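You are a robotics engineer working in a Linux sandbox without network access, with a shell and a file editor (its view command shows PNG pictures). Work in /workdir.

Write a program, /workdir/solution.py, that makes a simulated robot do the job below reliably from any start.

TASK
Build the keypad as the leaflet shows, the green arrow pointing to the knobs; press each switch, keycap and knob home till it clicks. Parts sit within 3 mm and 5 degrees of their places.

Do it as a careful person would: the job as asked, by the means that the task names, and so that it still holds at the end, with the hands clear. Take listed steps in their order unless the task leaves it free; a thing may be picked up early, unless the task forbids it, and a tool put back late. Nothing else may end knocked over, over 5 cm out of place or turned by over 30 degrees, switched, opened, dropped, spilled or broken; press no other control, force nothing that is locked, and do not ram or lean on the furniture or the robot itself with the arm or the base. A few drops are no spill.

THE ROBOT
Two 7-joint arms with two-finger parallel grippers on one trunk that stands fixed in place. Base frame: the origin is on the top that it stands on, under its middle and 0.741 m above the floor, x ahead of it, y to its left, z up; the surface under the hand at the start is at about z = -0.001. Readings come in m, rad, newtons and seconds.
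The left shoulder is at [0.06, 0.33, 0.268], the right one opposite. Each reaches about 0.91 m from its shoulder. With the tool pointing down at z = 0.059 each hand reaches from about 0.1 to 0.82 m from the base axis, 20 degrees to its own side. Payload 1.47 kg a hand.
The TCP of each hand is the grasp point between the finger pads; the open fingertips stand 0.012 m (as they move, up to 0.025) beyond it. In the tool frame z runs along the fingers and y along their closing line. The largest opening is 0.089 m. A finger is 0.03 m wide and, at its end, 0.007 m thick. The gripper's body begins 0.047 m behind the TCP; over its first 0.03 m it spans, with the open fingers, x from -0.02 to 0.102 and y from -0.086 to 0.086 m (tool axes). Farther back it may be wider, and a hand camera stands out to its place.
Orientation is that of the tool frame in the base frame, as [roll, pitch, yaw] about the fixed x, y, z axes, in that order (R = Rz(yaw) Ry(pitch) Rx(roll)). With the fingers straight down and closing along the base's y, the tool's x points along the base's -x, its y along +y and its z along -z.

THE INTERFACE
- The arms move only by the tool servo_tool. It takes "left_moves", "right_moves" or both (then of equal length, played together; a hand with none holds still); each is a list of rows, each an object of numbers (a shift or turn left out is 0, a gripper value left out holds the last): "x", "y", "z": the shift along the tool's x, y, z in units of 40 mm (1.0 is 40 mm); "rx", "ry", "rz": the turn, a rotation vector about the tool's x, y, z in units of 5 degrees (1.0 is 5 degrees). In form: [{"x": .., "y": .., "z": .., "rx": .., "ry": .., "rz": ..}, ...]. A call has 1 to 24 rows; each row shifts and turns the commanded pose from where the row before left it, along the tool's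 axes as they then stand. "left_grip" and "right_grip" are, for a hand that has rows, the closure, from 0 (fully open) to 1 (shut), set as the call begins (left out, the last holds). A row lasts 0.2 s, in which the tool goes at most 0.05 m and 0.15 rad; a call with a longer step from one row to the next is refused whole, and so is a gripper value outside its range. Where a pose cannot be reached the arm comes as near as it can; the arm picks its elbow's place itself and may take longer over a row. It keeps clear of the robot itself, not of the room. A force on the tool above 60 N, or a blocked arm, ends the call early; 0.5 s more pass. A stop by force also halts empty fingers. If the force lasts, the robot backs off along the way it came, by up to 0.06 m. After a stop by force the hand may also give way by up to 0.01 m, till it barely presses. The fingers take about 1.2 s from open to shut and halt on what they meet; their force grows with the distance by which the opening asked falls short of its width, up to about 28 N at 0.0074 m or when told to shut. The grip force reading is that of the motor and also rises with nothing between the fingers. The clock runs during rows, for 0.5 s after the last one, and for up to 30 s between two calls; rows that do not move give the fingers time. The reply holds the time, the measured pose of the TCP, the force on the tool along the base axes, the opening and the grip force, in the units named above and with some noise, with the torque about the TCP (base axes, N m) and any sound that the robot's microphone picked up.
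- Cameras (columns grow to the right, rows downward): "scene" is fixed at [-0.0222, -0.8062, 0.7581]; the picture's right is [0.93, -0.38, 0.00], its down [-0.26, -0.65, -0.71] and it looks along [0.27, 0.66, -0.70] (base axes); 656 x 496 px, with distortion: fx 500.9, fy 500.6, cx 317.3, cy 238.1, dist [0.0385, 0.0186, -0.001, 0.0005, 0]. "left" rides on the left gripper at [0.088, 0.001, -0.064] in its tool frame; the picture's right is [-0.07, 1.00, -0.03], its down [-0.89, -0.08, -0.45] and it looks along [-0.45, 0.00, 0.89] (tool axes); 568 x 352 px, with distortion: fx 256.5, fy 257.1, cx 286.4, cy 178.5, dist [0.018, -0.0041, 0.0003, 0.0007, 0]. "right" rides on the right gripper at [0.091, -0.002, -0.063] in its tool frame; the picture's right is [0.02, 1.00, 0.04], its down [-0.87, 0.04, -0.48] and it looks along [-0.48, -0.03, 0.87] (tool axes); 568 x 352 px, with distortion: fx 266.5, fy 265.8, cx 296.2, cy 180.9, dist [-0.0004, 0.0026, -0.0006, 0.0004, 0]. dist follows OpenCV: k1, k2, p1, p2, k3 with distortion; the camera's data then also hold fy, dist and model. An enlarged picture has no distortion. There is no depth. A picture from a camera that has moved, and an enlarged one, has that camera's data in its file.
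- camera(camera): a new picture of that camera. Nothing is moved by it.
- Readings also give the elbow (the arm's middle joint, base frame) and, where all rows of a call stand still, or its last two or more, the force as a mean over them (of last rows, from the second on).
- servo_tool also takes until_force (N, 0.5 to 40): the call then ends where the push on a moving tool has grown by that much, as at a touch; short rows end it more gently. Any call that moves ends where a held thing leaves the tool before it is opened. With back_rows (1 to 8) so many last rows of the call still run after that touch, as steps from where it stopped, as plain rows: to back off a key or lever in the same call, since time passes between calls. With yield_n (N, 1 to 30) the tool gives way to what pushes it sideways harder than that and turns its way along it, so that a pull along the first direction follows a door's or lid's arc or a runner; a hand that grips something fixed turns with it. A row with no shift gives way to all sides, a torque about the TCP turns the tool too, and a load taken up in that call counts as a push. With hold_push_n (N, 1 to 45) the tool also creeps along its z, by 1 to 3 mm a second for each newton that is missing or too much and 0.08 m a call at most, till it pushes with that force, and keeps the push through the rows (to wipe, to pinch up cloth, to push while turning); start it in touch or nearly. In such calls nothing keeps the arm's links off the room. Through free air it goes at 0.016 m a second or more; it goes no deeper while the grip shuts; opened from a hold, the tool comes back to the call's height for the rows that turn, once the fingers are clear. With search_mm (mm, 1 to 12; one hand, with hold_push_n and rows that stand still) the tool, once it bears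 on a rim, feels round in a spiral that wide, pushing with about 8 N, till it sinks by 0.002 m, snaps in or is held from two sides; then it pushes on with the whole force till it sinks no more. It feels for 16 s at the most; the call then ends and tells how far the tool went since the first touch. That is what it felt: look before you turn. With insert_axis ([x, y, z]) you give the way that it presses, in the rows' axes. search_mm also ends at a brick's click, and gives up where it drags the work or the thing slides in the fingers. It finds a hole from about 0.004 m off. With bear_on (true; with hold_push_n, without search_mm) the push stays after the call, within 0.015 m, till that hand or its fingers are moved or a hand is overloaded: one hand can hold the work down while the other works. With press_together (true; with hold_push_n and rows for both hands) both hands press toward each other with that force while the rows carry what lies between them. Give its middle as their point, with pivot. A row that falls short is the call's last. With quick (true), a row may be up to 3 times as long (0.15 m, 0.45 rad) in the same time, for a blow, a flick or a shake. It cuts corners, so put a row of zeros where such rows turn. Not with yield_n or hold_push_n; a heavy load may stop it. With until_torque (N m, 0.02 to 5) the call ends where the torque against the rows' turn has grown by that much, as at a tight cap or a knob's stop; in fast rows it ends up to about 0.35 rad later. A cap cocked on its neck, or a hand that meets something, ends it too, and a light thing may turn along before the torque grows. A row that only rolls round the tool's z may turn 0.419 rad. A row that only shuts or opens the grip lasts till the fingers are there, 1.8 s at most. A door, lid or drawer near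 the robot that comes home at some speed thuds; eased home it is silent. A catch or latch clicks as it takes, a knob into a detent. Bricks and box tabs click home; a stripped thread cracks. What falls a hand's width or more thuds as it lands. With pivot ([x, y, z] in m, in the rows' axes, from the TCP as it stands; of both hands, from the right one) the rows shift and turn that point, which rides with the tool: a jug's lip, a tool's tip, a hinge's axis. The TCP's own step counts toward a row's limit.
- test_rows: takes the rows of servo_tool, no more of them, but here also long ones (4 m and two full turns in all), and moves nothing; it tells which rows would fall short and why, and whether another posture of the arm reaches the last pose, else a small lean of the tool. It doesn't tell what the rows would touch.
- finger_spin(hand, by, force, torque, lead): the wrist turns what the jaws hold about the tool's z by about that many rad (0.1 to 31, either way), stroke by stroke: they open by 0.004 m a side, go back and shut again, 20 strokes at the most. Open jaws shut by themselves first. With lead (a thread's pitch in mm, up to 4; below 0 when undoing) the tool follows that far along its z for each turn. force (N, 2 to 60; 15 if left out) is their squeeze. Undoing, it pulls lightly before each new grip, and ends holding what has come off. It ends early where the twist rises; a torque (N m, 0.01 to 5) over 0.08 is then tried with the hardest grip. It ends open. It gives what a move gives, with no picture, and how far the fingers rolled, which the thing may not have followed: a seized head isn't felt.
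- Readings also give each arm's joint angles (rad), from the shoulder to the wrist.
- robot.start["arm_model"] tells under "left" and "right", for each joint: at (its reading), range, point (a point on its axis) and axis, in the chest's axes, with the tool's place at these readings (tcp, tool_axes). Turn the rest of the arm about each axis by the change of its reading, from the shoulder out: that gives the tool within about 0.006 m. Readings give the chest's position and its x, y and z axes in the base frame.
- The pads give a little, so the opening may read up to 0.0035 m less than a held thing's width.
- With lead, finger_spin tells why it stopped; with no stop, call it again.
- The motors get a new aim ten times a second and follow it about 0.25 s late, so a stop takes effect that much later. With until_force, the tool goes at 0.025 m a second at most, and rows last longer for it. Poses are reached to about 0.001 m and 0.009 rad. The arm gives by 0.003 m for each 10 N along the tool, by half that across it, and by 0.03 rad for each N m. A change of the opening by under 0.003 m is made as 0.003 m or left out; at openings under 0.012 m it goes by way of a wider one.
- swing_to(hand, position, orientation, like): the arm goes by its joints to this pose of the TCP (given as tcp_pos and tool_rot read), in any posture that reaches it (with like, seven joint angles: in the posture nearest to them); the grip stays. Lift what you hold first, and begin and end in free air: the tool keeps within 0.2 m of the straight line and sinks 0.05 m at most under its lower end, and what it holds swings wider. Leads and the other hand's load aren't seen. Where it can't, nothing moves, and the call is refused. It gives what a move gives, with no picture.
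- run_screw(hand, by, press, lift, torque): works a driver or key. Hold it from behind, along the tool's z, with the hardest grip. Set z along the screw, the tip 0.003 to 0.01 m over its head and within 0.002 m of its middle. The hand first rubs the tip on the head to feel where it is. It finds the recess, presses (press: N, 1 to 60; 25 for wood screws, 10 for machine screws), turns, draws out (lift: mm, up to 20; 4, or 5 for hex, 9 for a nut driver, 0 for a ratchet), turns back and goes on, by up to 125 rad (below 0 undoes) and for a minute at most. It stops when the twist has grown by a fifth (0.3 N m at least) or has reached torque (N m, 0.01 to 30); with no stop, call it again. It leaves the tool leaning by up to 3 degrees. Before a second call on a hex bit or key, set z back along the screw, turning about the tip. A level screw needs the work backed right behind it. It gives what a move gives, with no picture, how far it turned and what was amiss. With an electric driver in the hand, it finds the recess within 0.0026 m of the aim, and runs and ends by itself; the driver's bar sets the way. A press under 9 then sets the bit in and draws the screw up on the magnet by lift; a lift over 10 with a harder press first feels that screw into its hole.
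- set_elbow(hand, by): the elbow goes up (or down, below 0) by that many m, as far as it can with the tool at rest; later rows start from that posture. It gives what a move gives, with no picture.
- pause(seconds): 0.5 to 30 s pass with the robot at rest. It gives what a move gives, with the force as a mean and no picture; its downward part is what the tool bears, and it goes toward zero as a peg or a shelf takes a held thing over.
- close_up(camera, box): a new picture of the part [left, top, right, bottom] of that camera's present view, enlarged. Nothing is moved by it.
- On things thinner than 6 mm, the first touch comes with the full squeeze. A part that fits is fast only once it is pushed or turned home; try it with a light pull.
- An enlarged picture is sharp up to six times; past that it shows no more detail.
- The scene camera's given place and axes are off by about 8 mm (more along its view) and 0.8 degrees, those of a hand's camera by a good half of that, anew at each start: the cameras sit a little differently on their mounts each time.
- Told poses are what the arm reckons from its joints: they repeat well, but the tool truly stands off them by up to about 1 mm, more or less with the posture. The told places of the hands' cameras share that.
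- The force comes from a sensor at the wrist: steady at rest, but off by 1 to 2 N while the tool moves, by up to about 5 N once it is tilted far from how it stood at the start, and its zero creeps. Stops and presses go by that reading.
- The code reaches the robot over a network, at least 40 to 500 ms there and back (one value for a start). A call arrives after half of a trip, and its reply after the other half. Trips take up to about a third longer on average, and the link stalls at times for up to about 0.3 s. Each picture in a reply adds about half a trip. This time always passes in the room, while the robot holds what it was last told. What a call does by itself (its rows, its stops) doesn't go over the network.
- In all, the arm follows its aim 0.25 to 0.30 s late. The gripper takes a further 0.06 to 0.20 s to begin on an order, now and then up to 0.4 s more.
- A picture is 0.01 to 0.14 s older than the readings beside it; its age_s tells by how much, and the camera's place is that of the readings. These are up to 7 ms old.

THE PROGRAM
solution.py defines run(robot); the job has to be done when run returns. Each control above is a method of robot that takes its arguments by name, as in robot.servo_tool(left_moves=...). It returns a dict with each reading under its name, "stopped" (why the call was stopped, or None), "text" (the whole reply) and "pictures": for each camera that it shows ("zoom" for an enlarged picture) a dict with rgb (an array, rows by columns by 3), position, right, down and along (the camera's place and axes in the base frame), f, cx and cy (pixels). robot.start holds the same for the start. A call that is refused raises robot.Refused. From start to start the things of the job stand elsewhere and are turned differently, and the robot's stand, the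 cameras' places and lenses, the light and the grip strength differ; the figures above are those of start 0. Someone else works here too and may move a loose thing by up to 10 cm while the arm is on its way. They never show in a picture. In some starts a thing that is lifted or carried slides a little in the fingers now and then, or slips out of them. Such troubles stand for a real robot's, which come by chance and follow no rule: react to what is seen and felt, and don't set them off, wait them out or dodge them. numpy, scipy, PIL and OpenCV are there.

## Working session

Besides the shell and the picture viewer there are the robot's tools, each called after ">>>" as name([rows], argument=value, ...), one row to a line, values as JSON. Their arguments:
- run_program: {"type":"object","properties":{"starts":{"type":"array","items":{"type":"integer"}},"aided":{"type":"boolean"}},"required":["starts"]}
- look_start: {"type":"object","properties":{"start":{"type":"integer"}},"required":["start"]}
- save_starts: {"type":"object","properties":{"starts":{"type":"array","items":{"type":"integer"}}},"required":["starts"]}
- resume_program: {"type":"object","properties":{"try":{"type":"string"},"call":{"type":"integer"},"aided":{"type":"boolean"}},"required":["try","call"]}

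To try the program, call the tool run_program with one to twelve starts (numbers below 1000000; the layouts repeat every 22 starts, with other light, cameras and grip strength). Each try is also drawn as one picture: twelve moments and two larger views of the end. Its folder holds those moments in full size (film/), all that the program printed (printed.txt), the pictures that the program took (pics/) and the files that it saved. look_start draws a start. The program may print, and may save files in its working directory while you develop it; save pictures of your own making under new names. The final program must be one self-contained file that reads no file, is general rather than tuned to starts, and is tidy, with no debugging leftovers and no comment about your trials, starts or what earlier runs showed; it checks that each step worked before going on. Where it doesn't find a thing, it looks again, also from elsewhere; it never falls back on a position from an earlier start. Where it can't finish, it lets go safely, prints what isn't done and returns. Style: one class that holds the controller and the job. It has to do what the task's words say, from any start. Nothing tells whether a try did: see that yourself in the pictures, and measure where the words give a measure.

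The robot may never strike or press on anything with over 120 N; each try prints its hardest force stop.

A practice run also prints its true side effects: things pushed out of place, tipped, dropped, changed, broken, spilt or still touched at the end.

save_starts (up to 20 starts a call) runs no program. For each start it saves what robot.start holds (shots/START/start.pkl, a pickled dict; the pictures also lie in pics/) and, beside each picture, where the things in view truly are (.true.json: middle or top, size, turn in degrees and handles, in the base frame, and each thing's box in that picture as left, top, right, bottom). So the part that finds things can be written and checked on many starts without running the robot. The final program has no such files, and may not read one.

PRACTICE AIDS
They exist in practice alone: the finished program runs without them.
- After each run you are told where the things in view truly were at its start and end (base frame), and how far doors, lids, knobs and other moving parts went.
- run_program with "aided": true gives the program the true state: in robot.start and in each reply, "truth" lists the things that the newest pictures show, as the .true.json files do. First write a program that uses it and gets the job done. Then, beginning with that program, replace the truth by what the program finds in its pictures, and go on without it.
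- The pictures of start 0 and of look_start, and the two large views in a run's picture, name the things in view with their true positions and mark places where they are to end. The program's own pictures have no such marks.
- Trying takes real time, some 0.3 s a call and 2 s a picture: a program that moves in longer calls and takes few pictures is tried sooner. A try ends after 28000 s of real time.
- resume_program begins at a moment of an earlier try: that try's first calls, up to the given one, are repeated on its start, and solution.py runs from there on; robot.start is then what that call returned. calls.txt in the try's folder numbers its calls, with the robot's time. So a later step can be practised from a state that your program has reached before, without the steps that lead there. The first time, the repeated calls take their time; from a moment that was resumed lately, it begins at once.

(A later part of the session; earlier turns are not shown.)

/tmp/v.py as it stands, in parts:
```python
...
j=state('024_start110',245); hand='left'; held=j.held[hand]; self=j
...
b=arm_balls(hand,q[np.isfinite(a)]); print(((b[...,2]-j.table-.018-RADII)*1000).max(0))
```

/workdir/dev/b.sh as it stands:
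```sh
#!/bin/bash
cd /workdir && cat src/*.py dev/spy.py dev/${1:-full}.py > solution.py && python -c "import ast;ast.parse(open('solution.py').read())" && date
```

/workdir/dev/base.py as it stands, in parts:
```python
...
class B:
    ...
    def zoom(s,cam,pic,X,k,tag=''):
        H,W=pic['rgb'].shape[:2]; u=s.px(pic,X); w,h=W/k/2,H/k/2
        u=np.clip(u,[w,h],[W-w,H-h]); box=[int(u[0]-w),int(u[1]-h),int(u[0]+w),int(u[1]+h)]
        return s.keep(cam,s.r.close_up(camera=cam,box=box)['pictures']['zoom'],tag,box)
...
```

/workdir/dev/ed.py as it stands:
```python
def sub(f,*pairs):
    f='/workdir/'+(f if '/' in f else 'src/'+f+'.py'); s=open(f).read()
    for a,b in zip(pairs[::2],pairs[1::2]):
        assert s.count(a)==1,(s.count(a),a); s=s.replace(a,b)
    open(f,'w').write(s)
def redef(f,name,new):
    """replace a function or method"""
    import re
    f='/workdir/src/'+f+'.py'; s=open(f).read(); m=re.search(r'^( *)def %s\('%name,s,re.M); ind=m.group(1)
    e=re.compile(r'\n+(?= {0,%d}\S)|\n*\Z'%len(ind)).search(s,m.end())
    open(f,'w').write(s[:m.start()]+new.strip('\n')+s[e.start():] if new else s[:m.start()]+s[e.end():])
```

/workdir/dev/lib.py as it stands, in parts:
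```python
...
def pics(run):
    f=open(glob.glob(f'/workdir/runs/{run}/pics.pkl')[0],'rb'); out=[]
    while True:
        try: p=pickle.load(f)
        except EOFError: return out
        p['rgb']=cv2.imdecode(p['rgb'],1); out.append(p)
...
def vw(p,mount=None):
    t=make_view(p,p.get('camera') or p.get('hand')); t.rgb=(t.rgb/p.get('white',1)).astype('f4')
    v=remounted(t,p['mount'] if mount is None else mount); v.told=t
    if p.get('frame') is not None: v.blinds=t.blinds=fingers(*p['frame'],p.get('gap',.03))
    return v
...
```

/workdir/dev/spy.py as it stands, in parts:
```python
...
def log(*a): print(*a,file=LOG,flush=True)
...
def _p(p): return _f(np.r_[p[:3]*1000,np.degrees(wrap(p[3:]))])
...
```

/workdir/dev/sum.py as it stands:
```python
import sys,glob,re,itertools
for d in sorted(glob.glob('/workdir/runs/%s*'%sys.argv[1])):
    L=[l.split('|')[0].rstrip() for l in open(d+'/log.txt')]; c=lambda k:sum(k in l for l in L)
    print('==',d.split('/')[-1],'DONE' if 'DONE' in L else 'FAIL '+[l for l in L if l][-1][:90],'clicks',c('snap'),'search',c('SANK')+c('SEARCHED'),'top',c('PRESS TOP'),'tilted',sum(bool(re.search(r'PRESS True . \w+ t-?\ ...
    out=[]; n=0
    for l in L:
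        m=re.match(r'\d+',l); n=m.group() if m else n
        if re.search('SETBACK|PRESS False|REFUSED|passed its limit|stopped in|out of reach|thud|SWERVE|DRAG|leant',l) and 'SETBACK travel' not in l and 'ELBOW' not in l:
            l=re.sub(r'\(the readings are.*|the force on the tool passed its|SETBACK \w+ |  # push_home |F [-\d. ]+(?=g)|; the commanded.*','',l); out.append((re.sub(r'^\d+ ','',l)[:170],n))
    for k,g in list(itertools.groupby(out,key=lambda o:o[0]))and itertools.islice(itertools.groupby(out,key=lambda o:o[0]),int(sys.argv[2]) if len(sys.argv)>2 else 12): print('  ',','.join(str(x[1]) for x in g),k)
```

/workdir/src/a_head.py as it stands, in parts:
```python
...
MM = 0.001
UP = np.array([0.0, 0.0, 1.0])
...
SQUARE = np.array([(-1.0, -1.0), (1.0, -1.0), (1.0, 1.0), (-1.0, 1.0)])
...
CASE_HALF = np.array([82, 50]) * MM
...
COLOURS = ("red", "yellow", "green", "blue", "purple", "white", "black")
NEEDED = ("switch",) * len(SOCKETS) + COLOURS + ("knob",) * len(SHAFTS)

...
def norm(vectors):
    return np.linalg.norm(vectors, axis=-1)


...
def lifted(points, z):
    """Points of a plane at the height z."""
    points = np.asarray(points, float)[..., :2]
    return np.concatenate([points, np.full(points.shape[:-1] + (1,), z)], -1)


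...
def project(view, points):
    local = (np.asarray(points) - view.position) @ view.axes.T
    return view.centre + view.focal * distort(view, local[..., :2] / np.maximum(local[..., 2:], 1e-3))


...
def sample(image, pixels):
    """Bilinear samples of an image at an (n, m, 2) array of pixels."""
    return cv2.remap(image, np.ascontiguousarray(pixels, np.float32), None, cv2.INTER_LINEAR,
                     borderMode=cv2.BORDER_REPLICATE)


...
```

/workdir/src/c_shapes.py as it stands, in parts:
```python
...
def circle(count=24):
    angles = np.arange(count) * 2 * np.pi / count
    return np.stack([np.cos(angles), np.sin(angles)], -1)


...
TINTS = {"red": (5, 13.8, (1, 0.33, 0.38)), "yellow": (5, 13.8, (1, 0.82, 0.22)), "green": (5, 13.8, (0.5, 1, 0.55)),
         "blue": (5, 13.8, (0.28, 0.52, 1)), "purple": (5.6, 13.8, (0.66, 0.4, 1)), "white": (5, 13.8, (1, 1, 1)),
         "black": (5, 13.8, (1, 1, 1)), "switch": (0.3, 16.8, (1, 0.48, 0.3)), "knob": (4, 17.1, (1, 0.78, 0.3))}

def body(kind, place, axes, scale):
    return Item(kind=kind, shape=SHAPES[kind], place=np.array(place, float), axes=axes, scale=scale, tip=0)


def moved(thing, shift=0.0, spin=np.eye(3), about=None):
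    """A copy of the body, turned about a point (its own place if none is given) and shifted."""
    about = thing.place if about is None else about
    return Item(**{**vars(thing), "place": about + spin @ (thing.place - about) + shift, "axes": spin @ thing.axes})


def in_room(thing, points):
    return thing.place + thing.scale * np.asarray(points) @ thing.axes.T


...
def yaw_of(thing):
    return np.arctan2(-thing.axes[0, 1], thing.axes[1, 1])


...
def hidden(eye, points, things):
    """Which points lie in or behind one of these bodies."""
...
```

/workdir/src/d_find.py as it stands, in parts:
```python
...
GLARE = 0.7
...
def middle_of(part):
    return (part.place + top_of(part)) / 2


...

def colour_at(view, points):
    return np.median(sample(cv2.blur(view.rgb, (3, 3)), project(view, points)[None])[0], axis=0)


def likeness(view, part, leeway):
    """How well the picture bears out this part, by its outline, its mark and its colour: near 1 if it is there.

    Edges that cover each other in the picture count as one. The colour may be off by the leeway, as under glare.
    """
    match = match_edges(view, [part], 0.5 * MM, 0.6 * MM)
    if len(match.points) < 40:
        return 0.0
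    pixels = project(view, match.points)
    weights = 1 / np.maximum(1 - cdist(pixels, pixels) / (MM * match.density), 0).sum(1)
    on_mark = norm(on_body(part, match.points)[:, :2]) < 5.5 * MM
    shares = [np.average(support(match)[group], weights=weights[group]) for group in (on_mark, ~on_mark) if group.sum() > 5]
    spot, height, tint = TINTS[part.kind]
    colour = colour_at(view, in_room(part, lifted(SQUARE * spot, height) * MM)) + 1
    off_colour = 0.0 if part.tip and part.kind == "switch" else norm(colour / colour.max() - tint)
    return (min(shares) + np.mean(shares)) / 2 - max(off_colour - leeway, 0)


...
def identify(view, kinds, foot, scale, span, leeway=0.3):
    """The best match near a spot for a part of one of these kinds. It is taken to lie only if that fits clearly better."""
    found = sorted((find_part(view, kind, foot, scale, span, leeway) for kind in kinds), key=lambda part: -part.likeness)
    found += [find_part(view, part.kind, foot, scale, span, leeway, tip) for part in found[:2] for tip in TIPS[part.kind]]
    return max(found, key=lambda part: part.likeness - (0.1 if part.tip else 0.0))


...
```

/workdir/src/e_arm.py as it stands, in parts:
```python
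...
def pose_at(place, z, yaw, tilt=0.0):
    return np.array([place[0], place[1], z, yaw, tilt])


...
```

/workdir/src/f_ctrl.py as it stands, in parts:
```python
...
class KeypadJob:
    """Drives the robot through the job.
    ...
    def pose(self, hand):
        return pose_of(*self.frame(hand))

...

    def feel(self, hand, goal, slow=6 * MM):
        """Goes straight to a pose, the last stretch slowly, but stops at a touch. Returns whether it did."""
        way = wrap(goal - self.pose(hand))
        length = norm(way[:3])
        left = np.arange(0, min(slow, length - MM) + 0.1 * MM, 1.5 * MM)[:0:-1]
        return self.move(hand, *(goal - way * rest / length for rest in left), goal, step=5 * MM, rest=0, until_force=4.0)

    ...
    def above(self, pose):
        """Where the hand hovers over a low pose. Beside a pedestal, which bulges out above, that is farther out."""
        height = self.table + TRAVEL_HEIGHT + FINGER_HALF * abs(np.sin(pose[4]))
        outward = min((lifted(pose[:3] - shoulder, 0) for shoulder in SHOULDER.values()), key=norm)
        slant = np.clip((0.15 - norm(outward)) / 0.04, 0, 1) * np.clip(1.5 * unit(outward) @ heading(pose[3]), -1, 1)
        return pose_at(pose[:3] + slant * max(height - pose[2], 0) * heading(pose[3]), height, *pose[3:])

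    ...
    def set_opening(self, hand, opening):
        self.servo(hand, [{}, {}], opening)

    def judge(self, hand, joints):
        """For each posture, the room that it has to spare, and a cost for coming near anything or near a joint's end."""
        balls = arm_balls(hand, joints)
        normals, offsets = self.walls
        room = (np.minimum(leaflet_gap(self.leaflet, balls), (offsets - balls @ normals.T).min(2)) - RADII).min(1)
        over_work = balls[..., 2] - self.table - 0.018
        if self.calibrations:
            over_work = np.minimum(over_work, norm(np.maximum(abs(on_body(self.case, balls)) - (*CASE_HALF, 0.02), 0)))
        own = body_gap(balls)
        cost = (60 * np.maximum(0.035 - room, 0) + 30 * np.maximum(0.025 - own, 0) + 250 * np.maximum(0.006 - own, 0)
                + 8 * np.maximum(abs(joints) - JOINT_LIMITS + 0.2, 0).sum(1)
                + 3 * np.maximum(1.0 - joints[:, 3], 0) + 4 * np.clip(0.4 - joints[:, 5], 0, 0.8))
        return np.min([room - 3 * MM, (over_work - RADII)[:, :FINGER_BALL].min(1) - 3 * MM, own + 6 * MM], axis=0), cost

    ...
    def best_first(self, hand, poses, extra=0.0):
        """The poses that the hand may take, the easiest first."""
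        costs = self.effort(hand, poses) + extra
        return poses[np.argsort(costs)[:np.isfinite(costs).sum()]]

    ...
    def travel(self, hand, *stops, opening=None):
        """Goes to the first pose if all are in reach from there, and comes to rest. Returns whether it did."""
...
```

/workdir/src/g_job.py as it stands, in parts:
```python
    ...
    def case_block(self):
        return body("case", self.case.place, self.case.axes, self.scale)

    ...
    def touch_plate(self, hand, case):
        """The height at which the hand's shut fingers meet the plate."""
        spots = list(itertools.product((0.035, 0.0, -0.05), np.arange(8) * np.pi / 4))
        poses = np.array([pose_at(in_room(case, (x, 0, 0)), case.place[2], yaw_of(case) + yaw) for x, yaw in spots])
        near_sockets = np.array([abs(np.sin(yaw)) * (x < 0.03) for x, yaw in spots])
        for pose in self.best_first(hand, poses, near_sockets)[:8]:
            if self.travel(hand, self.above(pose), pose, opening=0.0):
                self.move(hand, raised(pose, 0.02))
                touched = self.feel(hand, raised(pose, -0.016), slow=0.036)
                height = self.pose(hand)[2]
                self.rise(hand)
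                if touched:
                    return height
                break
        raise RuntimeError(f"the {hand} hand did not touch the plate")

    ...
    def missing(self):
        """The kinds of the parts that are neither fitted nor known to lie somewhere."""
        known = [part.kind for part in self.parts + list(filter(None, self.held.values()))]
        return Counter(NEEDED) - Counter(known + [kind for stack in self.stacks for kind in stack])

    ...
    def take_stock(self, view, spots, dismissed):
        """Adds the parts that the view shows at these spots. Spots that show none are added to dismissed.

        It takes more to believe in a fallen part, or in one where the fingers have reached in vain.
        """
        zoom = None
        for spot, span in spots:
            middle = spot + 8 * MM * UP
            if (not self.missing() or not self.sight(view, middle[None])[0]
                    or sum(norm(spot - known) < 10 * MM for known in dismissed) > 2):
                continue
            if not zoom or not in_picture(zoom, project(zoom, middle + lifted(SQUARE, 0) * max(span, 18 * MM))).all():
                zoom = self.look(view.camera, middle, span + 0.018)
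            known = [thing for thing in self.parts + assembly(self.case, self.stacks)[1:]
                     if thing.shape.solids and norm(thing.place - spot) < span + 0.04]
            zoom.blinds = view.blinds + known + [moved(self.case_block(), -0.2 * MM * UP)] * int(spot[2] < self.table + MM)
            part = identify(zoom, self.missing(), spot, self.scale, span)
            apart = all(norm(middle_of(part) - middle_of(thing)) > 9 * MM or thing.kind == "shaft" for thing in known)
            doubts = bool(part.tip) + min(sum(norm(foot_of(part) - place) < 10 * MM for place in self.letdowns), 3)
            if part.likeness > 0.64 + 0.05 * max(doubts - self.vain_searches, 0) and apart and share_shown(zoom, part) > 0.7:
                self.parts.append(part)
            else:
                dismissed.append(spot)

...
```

View /workdir/view/a.png

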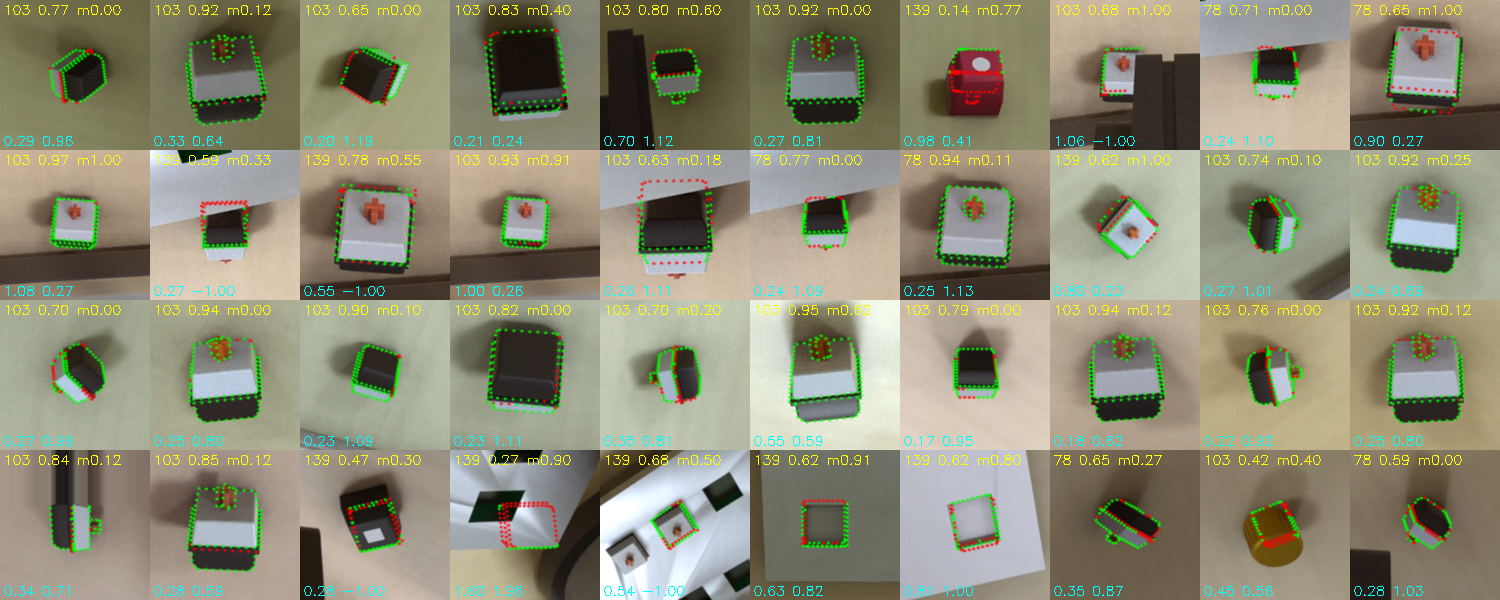

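```bash
cd /workdir && python - <<'E'
exec(open('/workdir/dev/ed.py').read())
sub('d_find','''    spot, height, tint = TINTS[part.kind]
    colour = colour_at(view, in_room(part, lifted(SQUARE * spot, height) * MM)) + 1
    off_colour = 0.0 if part.tip and part.kind == "switch" else norm(colour / colour.max() - tint)
    return (min(shares) + np.mean(shares)) / 2 - max(off_colour - leeway, 0)
''','''    return (min(shares) + np.mean(shares)) / 2 - off_colour(view, part, leeway)
''',
'''    Edges that cover each other in the picture count as one. The colour may be off by the leeway, as under glare.
''','''    Edges that cover each other in the picture count as one.
''',
'''def likeness(''','''def off_colour(view, part, leeway):
    """How much its colours in the picture count against a part. A tint may be off by the leeway, as under glare."""
    if part.tip and part.kind == "switch":
        skin = in_room(part, SWITCH_SKIN)
        ground = np.median(colours_at(view, middle_of(part) + lifted(0.019 * circle(), 0)).mean(1))
        wrong = (colours_at(view, skin).mean(1) < 0.5 * ground) != (SWITCH_SKIN[:, 2] < 7 * MM)
        shown = ~hidden(view.position, skin, [part])
        return 0.4 * max(wrong[shown].mean() - 0.3, 0)
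    spot, height, tint = TINTS[part.kind]
    colour = np.median(colours_at(view, in_room(part, lifted(SQUARE * spot, height) * MM)), axis=0) + 1
    return max(norm(colour / colour.max() - tint) - leeway, 0)


def likeness(''')
redef('d_find','colour_at','''
def colours_at(view, points):
    return sample(cv2.blur(view.rgb, (3, 3)), project(view, points)[None])[0]
''')
sub('c_shapes','''

def body(kind''','''# Spots all over a switch, which is dark below its flange and light above.
SWITCH_SKIN = np.vstack([lifted(circle(4) * radius, z)
                         for radius, z in [(3.5, -0.2), (7.1, 3), (7.1, 5), (7.1, 10.5), (4.5, 13.2)]]) * MM


def body(kind''')
sub('f_ctrl','self.table - 0.018','self.table - 0.012',
'''    def feel(self, hand, goal, slow=6 * MM):
        """Goes straight to a pose, the last stretch slowly, but stops at a touch. Returns whether it did."""
''','''    def feel(self, hand, goal, slow, pace=1.5 * MM):
        """Goes straight to a pose, the last stretch at this pace for each row, but stops at a touch. Returns whether it did."""
''','0.1 * MM, 1.5 * MM)[:0:-1]','0.1 * MM, pace)[:0:-1]')
sub('g_job','slow=0.036)','slow=0.036, pace=0.8 * MM)')
E
grep -n "colour_at" src/*.py; cat dev/sab.py dev/sabfull.py | head -60; python - <<'E'
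exec(open('/workdir/dev/lib.py').read())
P_={p['n']:p for p in pics('024_start110')}
for n in (235,242):
    p=P_[n]; b=identify(vw(p),['switch'],np.array([.290,-.227,p['table']]),p['scale'],.008,GLARE); print(b.tip,np.degrees(yaw_of(b)),b.likeness)
E
```

```text
# saboteur: drops parts on purpose to practise the recovery
def drop(j,h,tilt,z=None):
    p=j.pose(h); p[4]=np.radians(tilt); p=j.above(p)
    if z: p[2]+=z
    if np.isfinite(j.pose_costs(h,p[None])[0]) and j.in_reach(h,[j.pose(h),p]): j.move(h,p)
    log('SABOTAGE',j.held[h].kind,_p(j.pose(h))); j.held[h]=None; j.trace=j.pose(h)[:3]
    j.set_opening(h,.04); p[4]=0; j.move(h,j.above(p),opening=0.0,rest=2)
_rg=KeypadJob.righting_grasps
def prelude(j):
    rng=np.random.default_rng(int(abs(j.case.place[0])*1e7))
    j.persist(j.tidy_up)
    for kind,inv in (('switch',0),(rng.choice(COLOURS),1),('knob',1),('switch',1)):
        h=j.persist(lambda:j.fetch(j.candidates(kind))); drop(j,h,rng.uniform(45,70),-.02)
        if inv:
            while j.missing(): j.seek_parts()
            f=[p for p in j.parts if p.tip]
            if f:
                KeypadJob.righting_grasps=staticmethod(lambda p:_rg(moved(p,spin=turn('z',np.pi),about=middle_of(p))))
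                try: log('SABOTAGE invert'); j.put_down(j.fetch(f))
                except RuntimeError as e: log('sabotage failed',e)
                KeypadJob.righting_grasps=staticmethod(_rg)
        j.persist(j.tidy_up); log('SABOTAGE mended',j.robot.n)
_tidy=KeypadJob.fit
def fit(j,*a):
    if not vars(j).get('_pre'): j._pre=1; prelude(j)
    return _tidy(j,*a)
KeypadJob.fit=fit
# saboteur: drops parts on purpose to practise the recovery
def drop(j,h,tilt,z=None):
    p=j.pose(h); p[4]=np.radians(tilt); p=j.above(p)
    if z: p[2]+=z
    if np.isfinite(j.pose_costs(h,p[None])[0]) and j.in_reach(h,[j.pose(h),p]): j.move(h,p)
    log('SABOTAGE',j.held[h].kind,_p(j.pose(h))); j.held[h]=None; j.trace=j.pose(h)[:3]
    j.set_opening(h,.04); p[4]=0; j.move(h,j.above(p),opening=0.0,rest=2)
_rg=KeypadJob.righting_grasps
def prelude(j):
    rng=np.random.default_rng(int(abs(j.case.place[0])*1e7))
    j.persist(j.tidy_up)
    for kind,inv in (('switch',0),(rng.choice(COLOURS),1),('knob',1),('switch',1)):
        h=j.persist(lambda:j.fetch(j.candidates(kind))); drop(j,h,rng.uniform(45,70),-.02)
        if inv:
            while j.missing(): j.seek_parts()
            f=[p for p in j.parts if p.tip]
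            if f:
                KeypadJob.righting_grasps=staticmethod(lambda p:_rg(moved(p,spin=turn('z',np.pi),about=middle_of(p))))
                try: log('SABOTAGE invert'); j.put_down(j.fetch(f))
                except RuntimeError as e: log('sabotage failed',e)
                KeypadJob.righting_grasps=staticmethod(_rg)
        j.persist(j.tidy_up); log('SABOTAGE mended',j.robot.n)
_tidy=KeypadJob.fit
def fit(j,*a):
    if not vars(j).get('_pre'): j._pre=1; prelude(j)
    return _tidy(j,*a)
KeypadJob.fit=fit
def run(robot):
    r=Spy(robot); j=r.job=KeypadJob(r)
    try: j.work(); log('DONE' if all(k in j.stacks[s] for s,k in j.steps()) else 'GAVE UP')
    except Exception: log('FAILED',traceback.format_exc())Traceback (most recent call last):
  File "<stdin>", line 4, in <module>
KeyError: 235
```

```bash
cd /workdir && python - <<'E'
exec(open('/workdir/dev/ed.py').read())
sub('g_job','''            zoom.blinds = view.blinds + known + [moved(self.case_block(), -0.2 * MM * UP)] * int(spot[2] < self.table + MM)
            part = identify(zoom, self.missing(), spot, self.scale, span)
''','''            on_table = spot[2] < self.table + MM
            zoom.blinds = view.blinds + known + ([moved(self.case_block(), -0.2 * MM * UP)] if on_table else [])
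            part = identify(zoom, self.missing(), spot, self.scale, span)
            if on_table and self.trace is not None:
                ray = view.position - middle
                on_tray = identify(zoom, self.missing(), spot + ray / ray[2] * TRAY_HEIGHT * self.scale, self.scale, span)
                part = on_tray if on_tray.likeness > part.likeness + (0.15 if on_tray.tip > part.tip == 0 else 0.05) else part
''')
sub('a_head','''NEEDED =''','''TRAY_HEIGHT = 12 * MM
NEEDED =''')
E
cat > dev/sab2.py <<'E'
# saboteur: drops parts over the case (or the tray of layout 5) to practise the recovery
_ins=KeypadJob.insert
def insert(j,h,seat):
    rng=vars(j).setdefault('_rng',np.random.default_rng(int(abs(j.case.place[0])*1e7)))
    todo=vars(j).setdefault('_todo',{int(rng.integers(0,4)),int(rng.integers(4,7)),int(rng.integers(7,11)),int(rng.integers(11,14)),int(rng.integers(14,16))})
    k=sum(len(s)-1 for s in j.stacks)
    if k in todo:
        todo.discard(k)
        at=in_room(j.case,(*rng.uniform(-.8,.8,2)*CASE_HALF,0))
        if norm(j.leaflet.origin[:2]-(.5,.0))<.12 and norm(j.case.place[:2]-(.232,-.102))<.02: at=np.array([.207,.08,0])+rng.uniform(-.01,.01,3)
        ps=np.array([j.above(pose_at(at,0,y,j.pose(h)[4])) for y in j.pose(h)[3]+np.arange(8)*np.pi/4])
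        if any(j.travel(h,p) for p in j.best_first(h,ps)[:3]):
            log('SABOTAGE',j.held[h].kind,_p(j.pose(h))); j.held[h]=None; j.trace=j.pose(h)[:3]+rng.uniform(-.03,.03,3)
            j.set_opening(h,.05); j.set_opening(h,0.0)
            log('SETBACK sab dropped'); e=RuntimeError('sab'); e.told=1; raise e
    return _ins(j,h,seat)
KeypadJob.insert=insert
E
cat dev/full.py >> dev/sab2.py; dev/b.sh sab2
```

```text
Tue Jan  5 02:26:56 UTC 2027
```

>>> run_program(starts=[27,110,28,30,65,38])

```text
start 27: the program ran to its end; ended at 2222 s after 1615 calls; force stops 0; side effects: none; picture: runs/025_start27/film.png
truly, at the start (base frame, m): keypad case middle [0.232, -0.102, 0.01], turned 3.0 degrees; key switch middle [0.251, 0.227, 0.0], turned -168.0 degrees; purple keycap middle [0.387, -0.062, -0.001], turned -57.0 degrees; key switch middle [0.392, -0.105, 0.0], turned 50.0 degrees; green keycap middle [0.232, -0.231, -0.001], turned 165.0 degrees; key switch middle [0.124, 0.006, 0.0], turned -178.0 degrees; black keycap middle [0.357, -0.467, -0.001], turned -48.0 degrees; key switch middle [0.401, -0.218, 0.0], turned 77.0 degrees; yellow keycap middle [0.294, -0.193, -0.001], turned 121.0 degrees; key switch middle [0.251, 0.28, 0.0], turned -32.0 degrees; white keycap middle [0.34, -0.197, -0.001], turned 44.0 degrees; key switch middle [0.104, 0.072, 0.0], turned 151.0 degrees; red keycap middle [0.388, -0.014, -0.001], turned -52.0 degrees; key switch middle [0.138, 0.251, 0.0], turned 170.0 degrees; blue keycap middle [0.447, -0.369, -0.001], turned 43.0 degrees; brass knob middle [0.337, 0.036, 0.0], turned 157.0 degrees
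truly, at the end (base frame, m): keypad case middle [0.234, -0.102, 0.01], turned 3.0 degrees; key switch middle [0.236, -0.081, 0.017], turned -87.0 degrees; purple keycap middle [0.186, -0.084, 0.027], turned -86.0 degrees; key switch middle [0.186, -0.084, 0.017], turned 3.0 degrees; green keycap middle [0.211, -0.083, 0.027], turned 3.0 degrees; key switch middle [0.177, -0.128, 0.017], turned -177.0 degrees; black keycap middle [0.236, -0.081, 0.027], turned 3.0 degrees; key switch middle [0.211, -0.083, 0.017], turned 3.0 degrees; yellow keycap middle [0.177, -0.128, 0.027], turned 93.0 degrees; key switch middle [0.226, -0.126, 0.017], turned 93.0 degrees; white keycap middle [0.201, -0.127, 0.027], turned 3.0 degrees; key switch middle [0.201, -0.127, 0.017], turned 93.0 degrees; red keycap middle [0.226, -0.126, 0.027], turned 4.0 degrees; key switch middle [0.251, -0.124, 0.017], turned -177.0 degrees; blue keycap middle [0.147, 0.066, -0.001], turned -172.0 degrees; brass knob middle [0.337, 0.036, 0.0], turned 157.0 degrees
Stopped: nowhere to be seen: blue. Not fitted: blue in seat 7, knob in seat 8, knob in seat 9.

start 110: the program ran to its end; ended at 1517 s after 1151 calls; force stops 0; side effects: none; picture: runs/025_start110/film.png
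truly, at the start (base frame, m): keypad case middle [0.093, -0.158, 0.017], turned -72.0 degrees; key switch middle [0.289, -0.05, 0.008], turned 49.0 degrees; purple keycap middle [0.362, -0.185, 0.006], turned -117.0 degrees; key switch middle [0.422, 0.284, 0.008], turned -129.0 degrees; green keycap middle [0.416, -0.093, 0.006], turned -91.0 degrees; key switch middle [0.427, 0.137, 0.008], turned -163.0 degrees; blue keycap middle [0.233, -0.375, 0.006], turned -27.0 degrees; key switch middle [0.335, -0.026, 0.008], turned 14.0 degrees; yellow keycap middle [0.297, -0.107, 0.006], turned -147.0 degrees; key switch middle [0.416, -0.049, 0.008], turned 111.0 degrees; red keycap middle [0.295, -0.489, 0.006], turned 137.0 degrees; key switch middle [0.471, 0.214, 0.008], turned 114.0 degrees; white keycap middle [0.308, -0.152, 0.006], turned 24.0 degrees; key switch middle [0.175, 0.046, 0.008], turned 46.0 degrees; black keycap middle [0.449, -0.343, 0.006], turned -163.0 degrees; brass knob middle [0.374, -0.347, 0.008], turned -63.0 degrees
truly, at the end (base frame, m): keypad case middle [0.158, -0.144, 0.017], turned -76.0 degrees; key switch middle [0.121, -0.092, 0.025], turned 104.0 degrees; purple keycap middle [0.167, -0.094, 0.034], turned -76.0 degrees; key switch middle [0.139, -0.164, 0.025], turned -76.0 degrees; green keycap middle [0.173, -0.118, 0.034], turned -76.0 degrees; key switch middle [0.133, -0.14, 0.025], turned -166.0 degrees; blue keycap middle [0.179, -0.142, 0.034], turned -166.0 degrees; key switch middle [0.167, -0.094, 0.025], turned 14.0 degrees; yellow keycap middle [0.121, -0.092, 0.034], turned -166.0 degrees; key switch middle [0.179, -0.142, 0.025], turned 104.0 degrees; red keycap middle [0.127, -0.116, 0.034], turned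 -76.0 degrees; key switch middle [0.127, -0.116, 0.025], turned 14.0 degrees; white keycap middle [0.133, -0.14, 0.034], turned 14.0 degrees; key switch middle [0.173, -0.118, 0.025], turned -76.0 degrees; black keycap middle [0.139, -0.164, 0.034], turned -77.0 degrees; brass knob middle [0.191, -0.19, 0.032], turned 164.0 degrees
The keypad is built.

start 28: the program ran to its end; ended at 1122 s after 940 calls; force stops 0; side effects: none; picture: runs/025_start28/film.png
truly, at the start (base frame, m): keypad case middle [0.339, 0.11, 0.017], turned -92.0 degrees; key switch middle [0.383, 0.492, 0.007], turned 50.0 degrees; black keycap middle [0.25, -0.041, 0.006], turned 94.0 degrees; key switch middle [0.161, 0.019, 0.007], turned 39.0 degrees; green keycap middle [0.312, -0.088, 0.006], turned 18.0 degrees; key switch middle [0.128, 0.149, 0.007], turned 91.0 degrees; white keycap middle [0.263, -0.215, 0.006], turned 2.0 degrees; key switch middle [0.38, 0.337, 0.007], turned 171.0 degrees; yellow keycap middle [0.207, 0.016, 0.006], turned -162.0 degrees; key switch middle [0.331, 0.28, 0.007], turned 120.0 degrees; purple keycap middle [0.446, -0.168, 0.006], turned 95.0 degrees; key switch middle [0.379, 0.28, 0.007], turned -133.0 degrees; blue keycap middle [0.185, -0.112, 0.006], turned 35.0 degrees; key switch middle [0.367, 0.426, 0.007], turned -47.0 degrees; red keycap middle [0.31, 0.231, 0.006], turned 80.0 degrees; brass knob middle [0.431, -0.24, 0.007], turned -103.0 degrees
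truly, at the end (base frame, m): keypad case middle [0.339, 0.109, 0.017], turned -92.0 degrees; key switch middle [0.317, 0.17, 0.025], turned 88.0 degrees; black keycap middle [0.362, 0.156, 0.035], turned 88.0 degrees; green keycap middle [0.361, 0.131, 0.035], turned -92.0 degrees; white keycap middle [0.361, 0.105, 0.035], turned -2.0 degrees; key switch middle [0.315, 0.094, 0.025], turned 88.0 degrees; yellow keycap middle [0.317, 0.17, 0.035], turned 178.0 degrees; key switch middle [0.361, 0.105, 0.025], turned 88.0 degrees; purple keycap middle [0.317, 0.145, 0.035], turned 88.0 degrees; key switch middle [0.316, 0.119, 0.025], turned 178.0 degrees; blue keycap middle [0.316, 0.119, 0.035], turned -2.0 degrees; key switch middle [0.362, 0.156, 0.025], turned -92.0 degrees; red keycap middle [0.315, 0.094, 0.035], turned 88.0 degrees; brass knob middle [0.343, 0.13, 0.033], turned -99.0 degrees; brass knob middle [0.287, -0.17, 0.007], turned 50.0 degrees; leaflet middle [0.539, 0.151, 0.14], turned -83.0 degrees
Stopped: a part is out of reach. Not fitted: knob in seat 8, knob in seat 9.

start 30: the program ran to its end; ended at 1195 s after 721 calls; force stops 0; side effects: none; picture: runs/025_start30/film.png
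truly, at the start (base frame, m): keypad case middle [0.321, -0.002, 0.014], turned 72.0 degrees; key switch middle [0.455, 0.31, 0.005], turned -76.0 degrees; purple keycap middle [0.198, -0.088, 0.004], turned 7.0 degrees; key switch middle [0.216, 0.132, 0.005], turned -35.0 degrees; green keycap middle [0.269, 0.221, 0.004], turned 65.0 degrees; key switch middle [0.182, 0.264, 0.005], turned -76.0 degrees; red keycap middle [0.364, -0.299, 0.004], turned -133.0 degrees; key switch middle [0.381, -0.137, 0.005], turned -54.0 degrees; yellow keycap middle [0.43, 0.028, 0.004], turned -61.0 degrees; key switch middle [0.391, 0.455, 0.005], turned 4.0 degrees; black keycap middle [0.306, -0.199, 0.004], turned -45.0 degrees; key switch middle [0.315, 0.144, 0.005], turned -109.0 degrees; blue keycap middle [0.465, -0.231, 0.004], turned -58.0 degrees; key switch middle [0.258, 0.161, 0.005], turned -125.0 degrees; white keycap middle [0.382, 0.129, 0.004], turned 17.0 degrees; brass knob middle [0.224, -0.191, 0.005], turned 56.0 degrees
truly, at the end (base frame, m): keypad case middle [0.322, -0.004, 0.014], turned 72.0 degrees; key switch middle [0.34, -0.019, 0.022], turned -108.0 degrees; purple keycap middle [0.288, -0.04, 0.031], turned 72.0 degrees; green keycap middle [0.296, -0.017, 0.031], turned 72.0 degrees; key switch middle [0.348, 0.004, 0.022], turned -18.0 degrees; red keycap middle [0.303, 0.006, 0.031], turned -108.0 degrees; key switch middle [0.288, -0.04, 0.022], turned -18.0 degrees; yellow keycap middle [0.325, -0.065, 0.031], turned 163.0 degrees; key switch middle [0.333, -0.042, 0.022], turned -18.0 degrees; black keycap middle [0.333, -0.042, 0.031], turned -18.0 degrees; key switch middle [0.296, -0.017, 0.022], turned -108.0 degrees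; blue keycap middle [0.34, -0.019, 0.031], turned -18.0 degrees; key switch middle [0.325, -0.065, 0.022], turned -108.0 degrees; white keycap middle [0.348, 0.004, 0.031], turned -18.0 degrees; brass knob middle [0.318, 0.052, 0.029], turned 51.0 degrees; brass knob middle [0.359, 0.039, 0.029], turned -91.0 degrees
The keypad is built.

start 65: the program ran to its end; ended at 1158 s after 880 calls; force stops 0; side effects: none; picture: runs/025_start65/film.png
truly, at the start (base frame, m): keypad case middle [0.353, 0.036, 0.008], turned 18.0 degrees; key switch middle [0.188, 0.223, -0.001], turned 20.0 degrees; purple keycap middle [0.302, -0.081, -0.003], turned -95.0 degrees; key switch middle [0.255, -0.027, -0.001], turned 97.0 degrees; green keycap middle [0.38, -0.236, -0.003], turned 10.0 degrees; key switch middle [0.262, -0.093, -0.001], turned 143.0 degrees; black keycap middle [0.484, -0.062, -0.003], turned -92.0 degrees; key switch middle [0.451, 0.201, -0.001], turned -19.0 degrees; yellow keycap middle [0.401, -0.133, -0.003], turned -8.0 degrees; key switch middle [0.387, 0.23, -0.001], turned -77.0 degrees; white keycap middle [0.212, -0.038, -0.003], turned -60.0 degrees; key switch middle [0.415, 0.17, -0.001], turned 77.0 degrees; red keycap middle [0.364, -0.097, -0.003], turned 157.0 degrees; key switch middle [0.458, 0.301, -0.001], turned -110.0 degrees; blue keycap middle [0.525, -0.254, -0.003], turned 113.0 degrees; brass knob middle [0.423, -0.217, -0.001], turned 176.0 degrees
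truly, at the end (base frame, m): keypad case middle [0.351, 0.037, 0.008], turned 17.0 degrees; key switch middle [0.188, 0.223, -0.001], turned 20.0 degrees; purple keycap middle [0.302, -0.081, -0.003], turned -95.0 degrees; key switch middle [0.302, 0.043, 0.015], turned 107.0 degrees; green keycap middle [0.38, -0.236, -0.003], turned 10.0 degrees; key switch middle [0.325, 0.05, 0.015], turned 107.0 degrees; black keycap middle [0.484, -0.062, -0.003], turned -92.0 degrees; key switch middle [0.451, 0.201, -0.001], turned -19.0 degrees; yellow keycap middle [0.401, -0.133, -0.003], turned -8.0 degrees; key switch middle [0.348, 0.057, 0.015], turned -73.0 degrees; white keycap middle [0.212, -0.038, -0.003], turned -60.0 degrees; key switch middle [0.358, 0.046, 0.02], turned -75.0 degrees; red keycap middle [0.364, -0.097, -0.003], turned 157.0 degrees; key switch middle [0.458, 0.301, -0.001], turned -110.0 degrees; blue keycap middle [0.525, -0.254, -0.003], turned 113.0 degrees; brass knob middle [0.423, -0.217, -0.001], turned 176.0 degrees
Stopped: nowhere to be seen: switch. Not fitted: switch in seat 4, switch in seat 5, switch in seat 6, switch in seat 7, purple in seat 1, green in seat 2, black in seat 3, yellow in seat 4, white in seat 5, red in seat 6, blue in seat 7, knob in seat 8, knob in seat 9.

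start 38: the program ran to its end; ended at 1047 s after 746 calls; force stops 0; side effects: none; picture: runs/025_start38/film.png
truly, at the start (base frame, m): keypad case middle [0.295, 0.119, 0.008], turned 179.0 degrees; key switch middle [0.306, 0.405, -0.001], turned -67.0 degrees; black keycap middle [0.128, -0.113, -0.003], turned 98.0 degrees; key switch middle [0.474, 0.236, -0.001], turned -70.0 degrees; green keycap middle [0.323, 0.031, -0.003], turned -92.0 degrees; key switch middle [0.457, 0.168, -0.001], turned -15.0 degrees; purple keycap middle [0.265, -0.075, -0.003], turned 104.0 degrees; key switch middle [0.245, 0.258, -0.001], turned -4.0 degrees; yellow keycap middle [0.221, -0.074, -0.003], turned 152.0 degrees; key switch middle [0.386, 0.011, -0.001], turned -115.0 degrees; blue keycap middle [0.251, -0.301, -0.003], turned 123.0 degrees; key switch middle [0.373, -0.06, -0.001], turned 160.0 degrees; white keycap middle [0.201, -0.377, -0.003], turned 123.0 degrees; key switch middle [0.384, 0.478, -0.001], turned 18.0 degrees; red keycap middle [0.288, 0.269, -0.003], turned -90.0 degrees; brass knob middle [0.388, -0.112, -0.001], turned 177.0 degrees
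truly, at the end (base frame, m): keypad case middle [0.297, 0.12, 0.008], turned 179.0 degrees; key switch middle [0.281, 0.144, 0.016], turned -90.0 degrees; black keycap middle [0.343, 0.099, 0.026], turned 88.0 degrees; key switch middle [0.343, 0.099, 0.016], turned -91.0 degrees; green keycap middle [0.318, 0.099, 0.026], turned 179.0 degrees; key switch middle [0.306, 0.143, 0.016], turned -1.0 degrees; purple keycap middle [0.293, 0.099, 0.026], turned -91.0 degrees; yellow keycap middle [0.356, 0.143, 0.026], turned 180.0 degrees; key switch middle [0.318, 0.099, 0.016], turned -91.0 degrees; blue keycap middle [0.331, 0.143, 0.026], turned 179.0 degrees; key switch middle [0.293, 0.099, 0.016], turned -91.0 degrees; white keycap middle [0.306, 0.143, 0.026], turned 90.0 degrees; key switch middle [0.356, 0.143, 0.016], turned -1.0 degrees; red keycap middle [0.281, 0.144, 0.026], turned -90.0 degrees; brass knob middle [0.243, 0.1, 0.024], turned -100.0 degrees; brass knob middle [0.243, 0.144, 0.024], turned 105.0 degrees
The keypad is built.
```

```bash
cd /workdir && wc -l src/*.py && cat dev/b.sh && python dev/sum.py 025 30 | cut -c1-200 | head -150; ls
```

```text
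  132 src/a_head.py
   64 src/b_leaflet.py
  253 src/c_shapes.py
  219 src/d_find.py
  251 src/e_arm.py
  359 src/f_ctrl.py
  619 src/g_job.py
 1897 total
#!/bin/bash
cd /workdir && cat src/*.py dev/spy.py dev/${1:-full}.py > solution.py && python -c "import ast;ast.parse(open('solution.py').read())" && date
== 025_start110 DONE clicks 16 search 4 top 0 tilted 5 unreach 5 thud 0
   30 the right hand did not touch the plate
   259,433 dropped
   521 pick/rise l t750 [416.1 -93.2 71.9 -90.3 0.0] g0.0 stopped in row 5 (left hand): the held thing left the tool
   521 a part slipped out of the left hand
   534,718 dropped
   725,737,768 the black could not be taken where it was seen
   853 insert/travel r t1177 [208.4 -307.0 78.2 0.5 -24.9] g0.0 stopped in row 4 (right hand): the held thing left the tool
   853 a part slipped out of the right hand
   1118 the knob did not go in
== 025_start27 FAIL GAVE UP clicks 13 search 0 top 1 tilted 1 unreach 2 thud 0
   151 dropped
   169 DRAG switch [146.3 14.3 0.7] yaw 164.1 tip 103
   173 the switch was hemmed in
   190 DRAG switch [148.8 15.9 -2.2] yaw 165.6 tip 78
   194 the switch was hemmed in
   275 the switch does not lie as it was seen
   587,703,862 dropped
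   887,898,1149 the blue could not be taken where it was seen
   1166 the blue does not lie as it was seen
== 025_start28 FAIL GAVE UP clicks 14 search 1 top 0 tilted 0 unreach 0 thud 0
   124,237,332 dropped
   472,480 the red could not be taken where it was seen
   498,580 dropped
   940 DRAG knob [206.5 -649.9 10.3] yaw -63.0 tip 90
   940 a part is out of reach
   940 DRAG knob [206.5 -649.9 10.3] yaw -63.0 tip 90
   940 a part is out of reach
   940 DRAG knob [206.5 -649.9 10.3] yaw -63.0 tip 90
   940 a part is out of reach
   940 DRAG knob [206.5 -649.9 10.3] yaw -63.0 tip 90
   940 a part is out of reach
   940 DRAG knob [206.5 -649.9 10.3] yaw -63.0 tip 90
   940 a part is out of reach
   940 DRAG knob [206.5 -649.9 10.3] yaw -63.0 tip 90
   940 a part is out of reach
   940 DRAG knob [206.5 -649.9 10.3] yaw -63.0 tip 90
   940 a part is out of reach
   940 DRAG knob [206.5 -649.9 10.3] yaw -63.0 tip 90
   940 a part is out of reach
   940 DRAG knob [206.5 -649.9 10.3] yaw -63.0 tip 90
   940 a part is out of reach
   940 DRAG knob [206.5 -649.9 10.3] yaw -63.0 tip 90
   940 a part is out of reach
   940 DRAG knob [206.5 -649.9 10.3] yaw -63.0 tip 90
   940 a part is out of reach
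   940 DRAG knob [206.5 -649.9 10.3] yaw -63.0 tip 90
   940 a part is out of reach
   940 DRAG knob [206.5 -649.9 10.3] yaw -63.0 tip 90
   940 a part is out of reach
   940 DRAG knob [206.5 -649.9 10.3] yaw -63.0 tip 90
== 025_start30 DONE clicks 16 search 4 top 3 tilted 0 unreach 3 thud 0
   129 dropped
   134,140,145 the switch does not lie as it was seen
   313,423,531,611 dropped
   628   # move SWERVE right 48 1.02 0.56 -0.95 2.12 0.63 1.74 -3.17 0.78 0.44 -0.68 2.14 0.53 1.65 -3.06
   629   # move SWERVE right 45 0.72 0.65 -0.6 2.12 0.63 1.53 -3.17 0.5 0.56 -0.36 2.13 0.52 1.46 -3.06
== 025_start38 DONE clicks 16 search 1 top 7 tilted 2 unreach 1 thud 0
   139,241,376,539 dropped
   597 the white could not be taken where it was seen
   691 dropped
== 025_start65 FAIL GAVE UP clicks 3 search 5 top 0 tilted 0 unreach 2 thud 0
   163 dropped
   250 the switch could not be taken where it was seen
dev
old
pics
runs
shots
solution.py
src
start0
view
```

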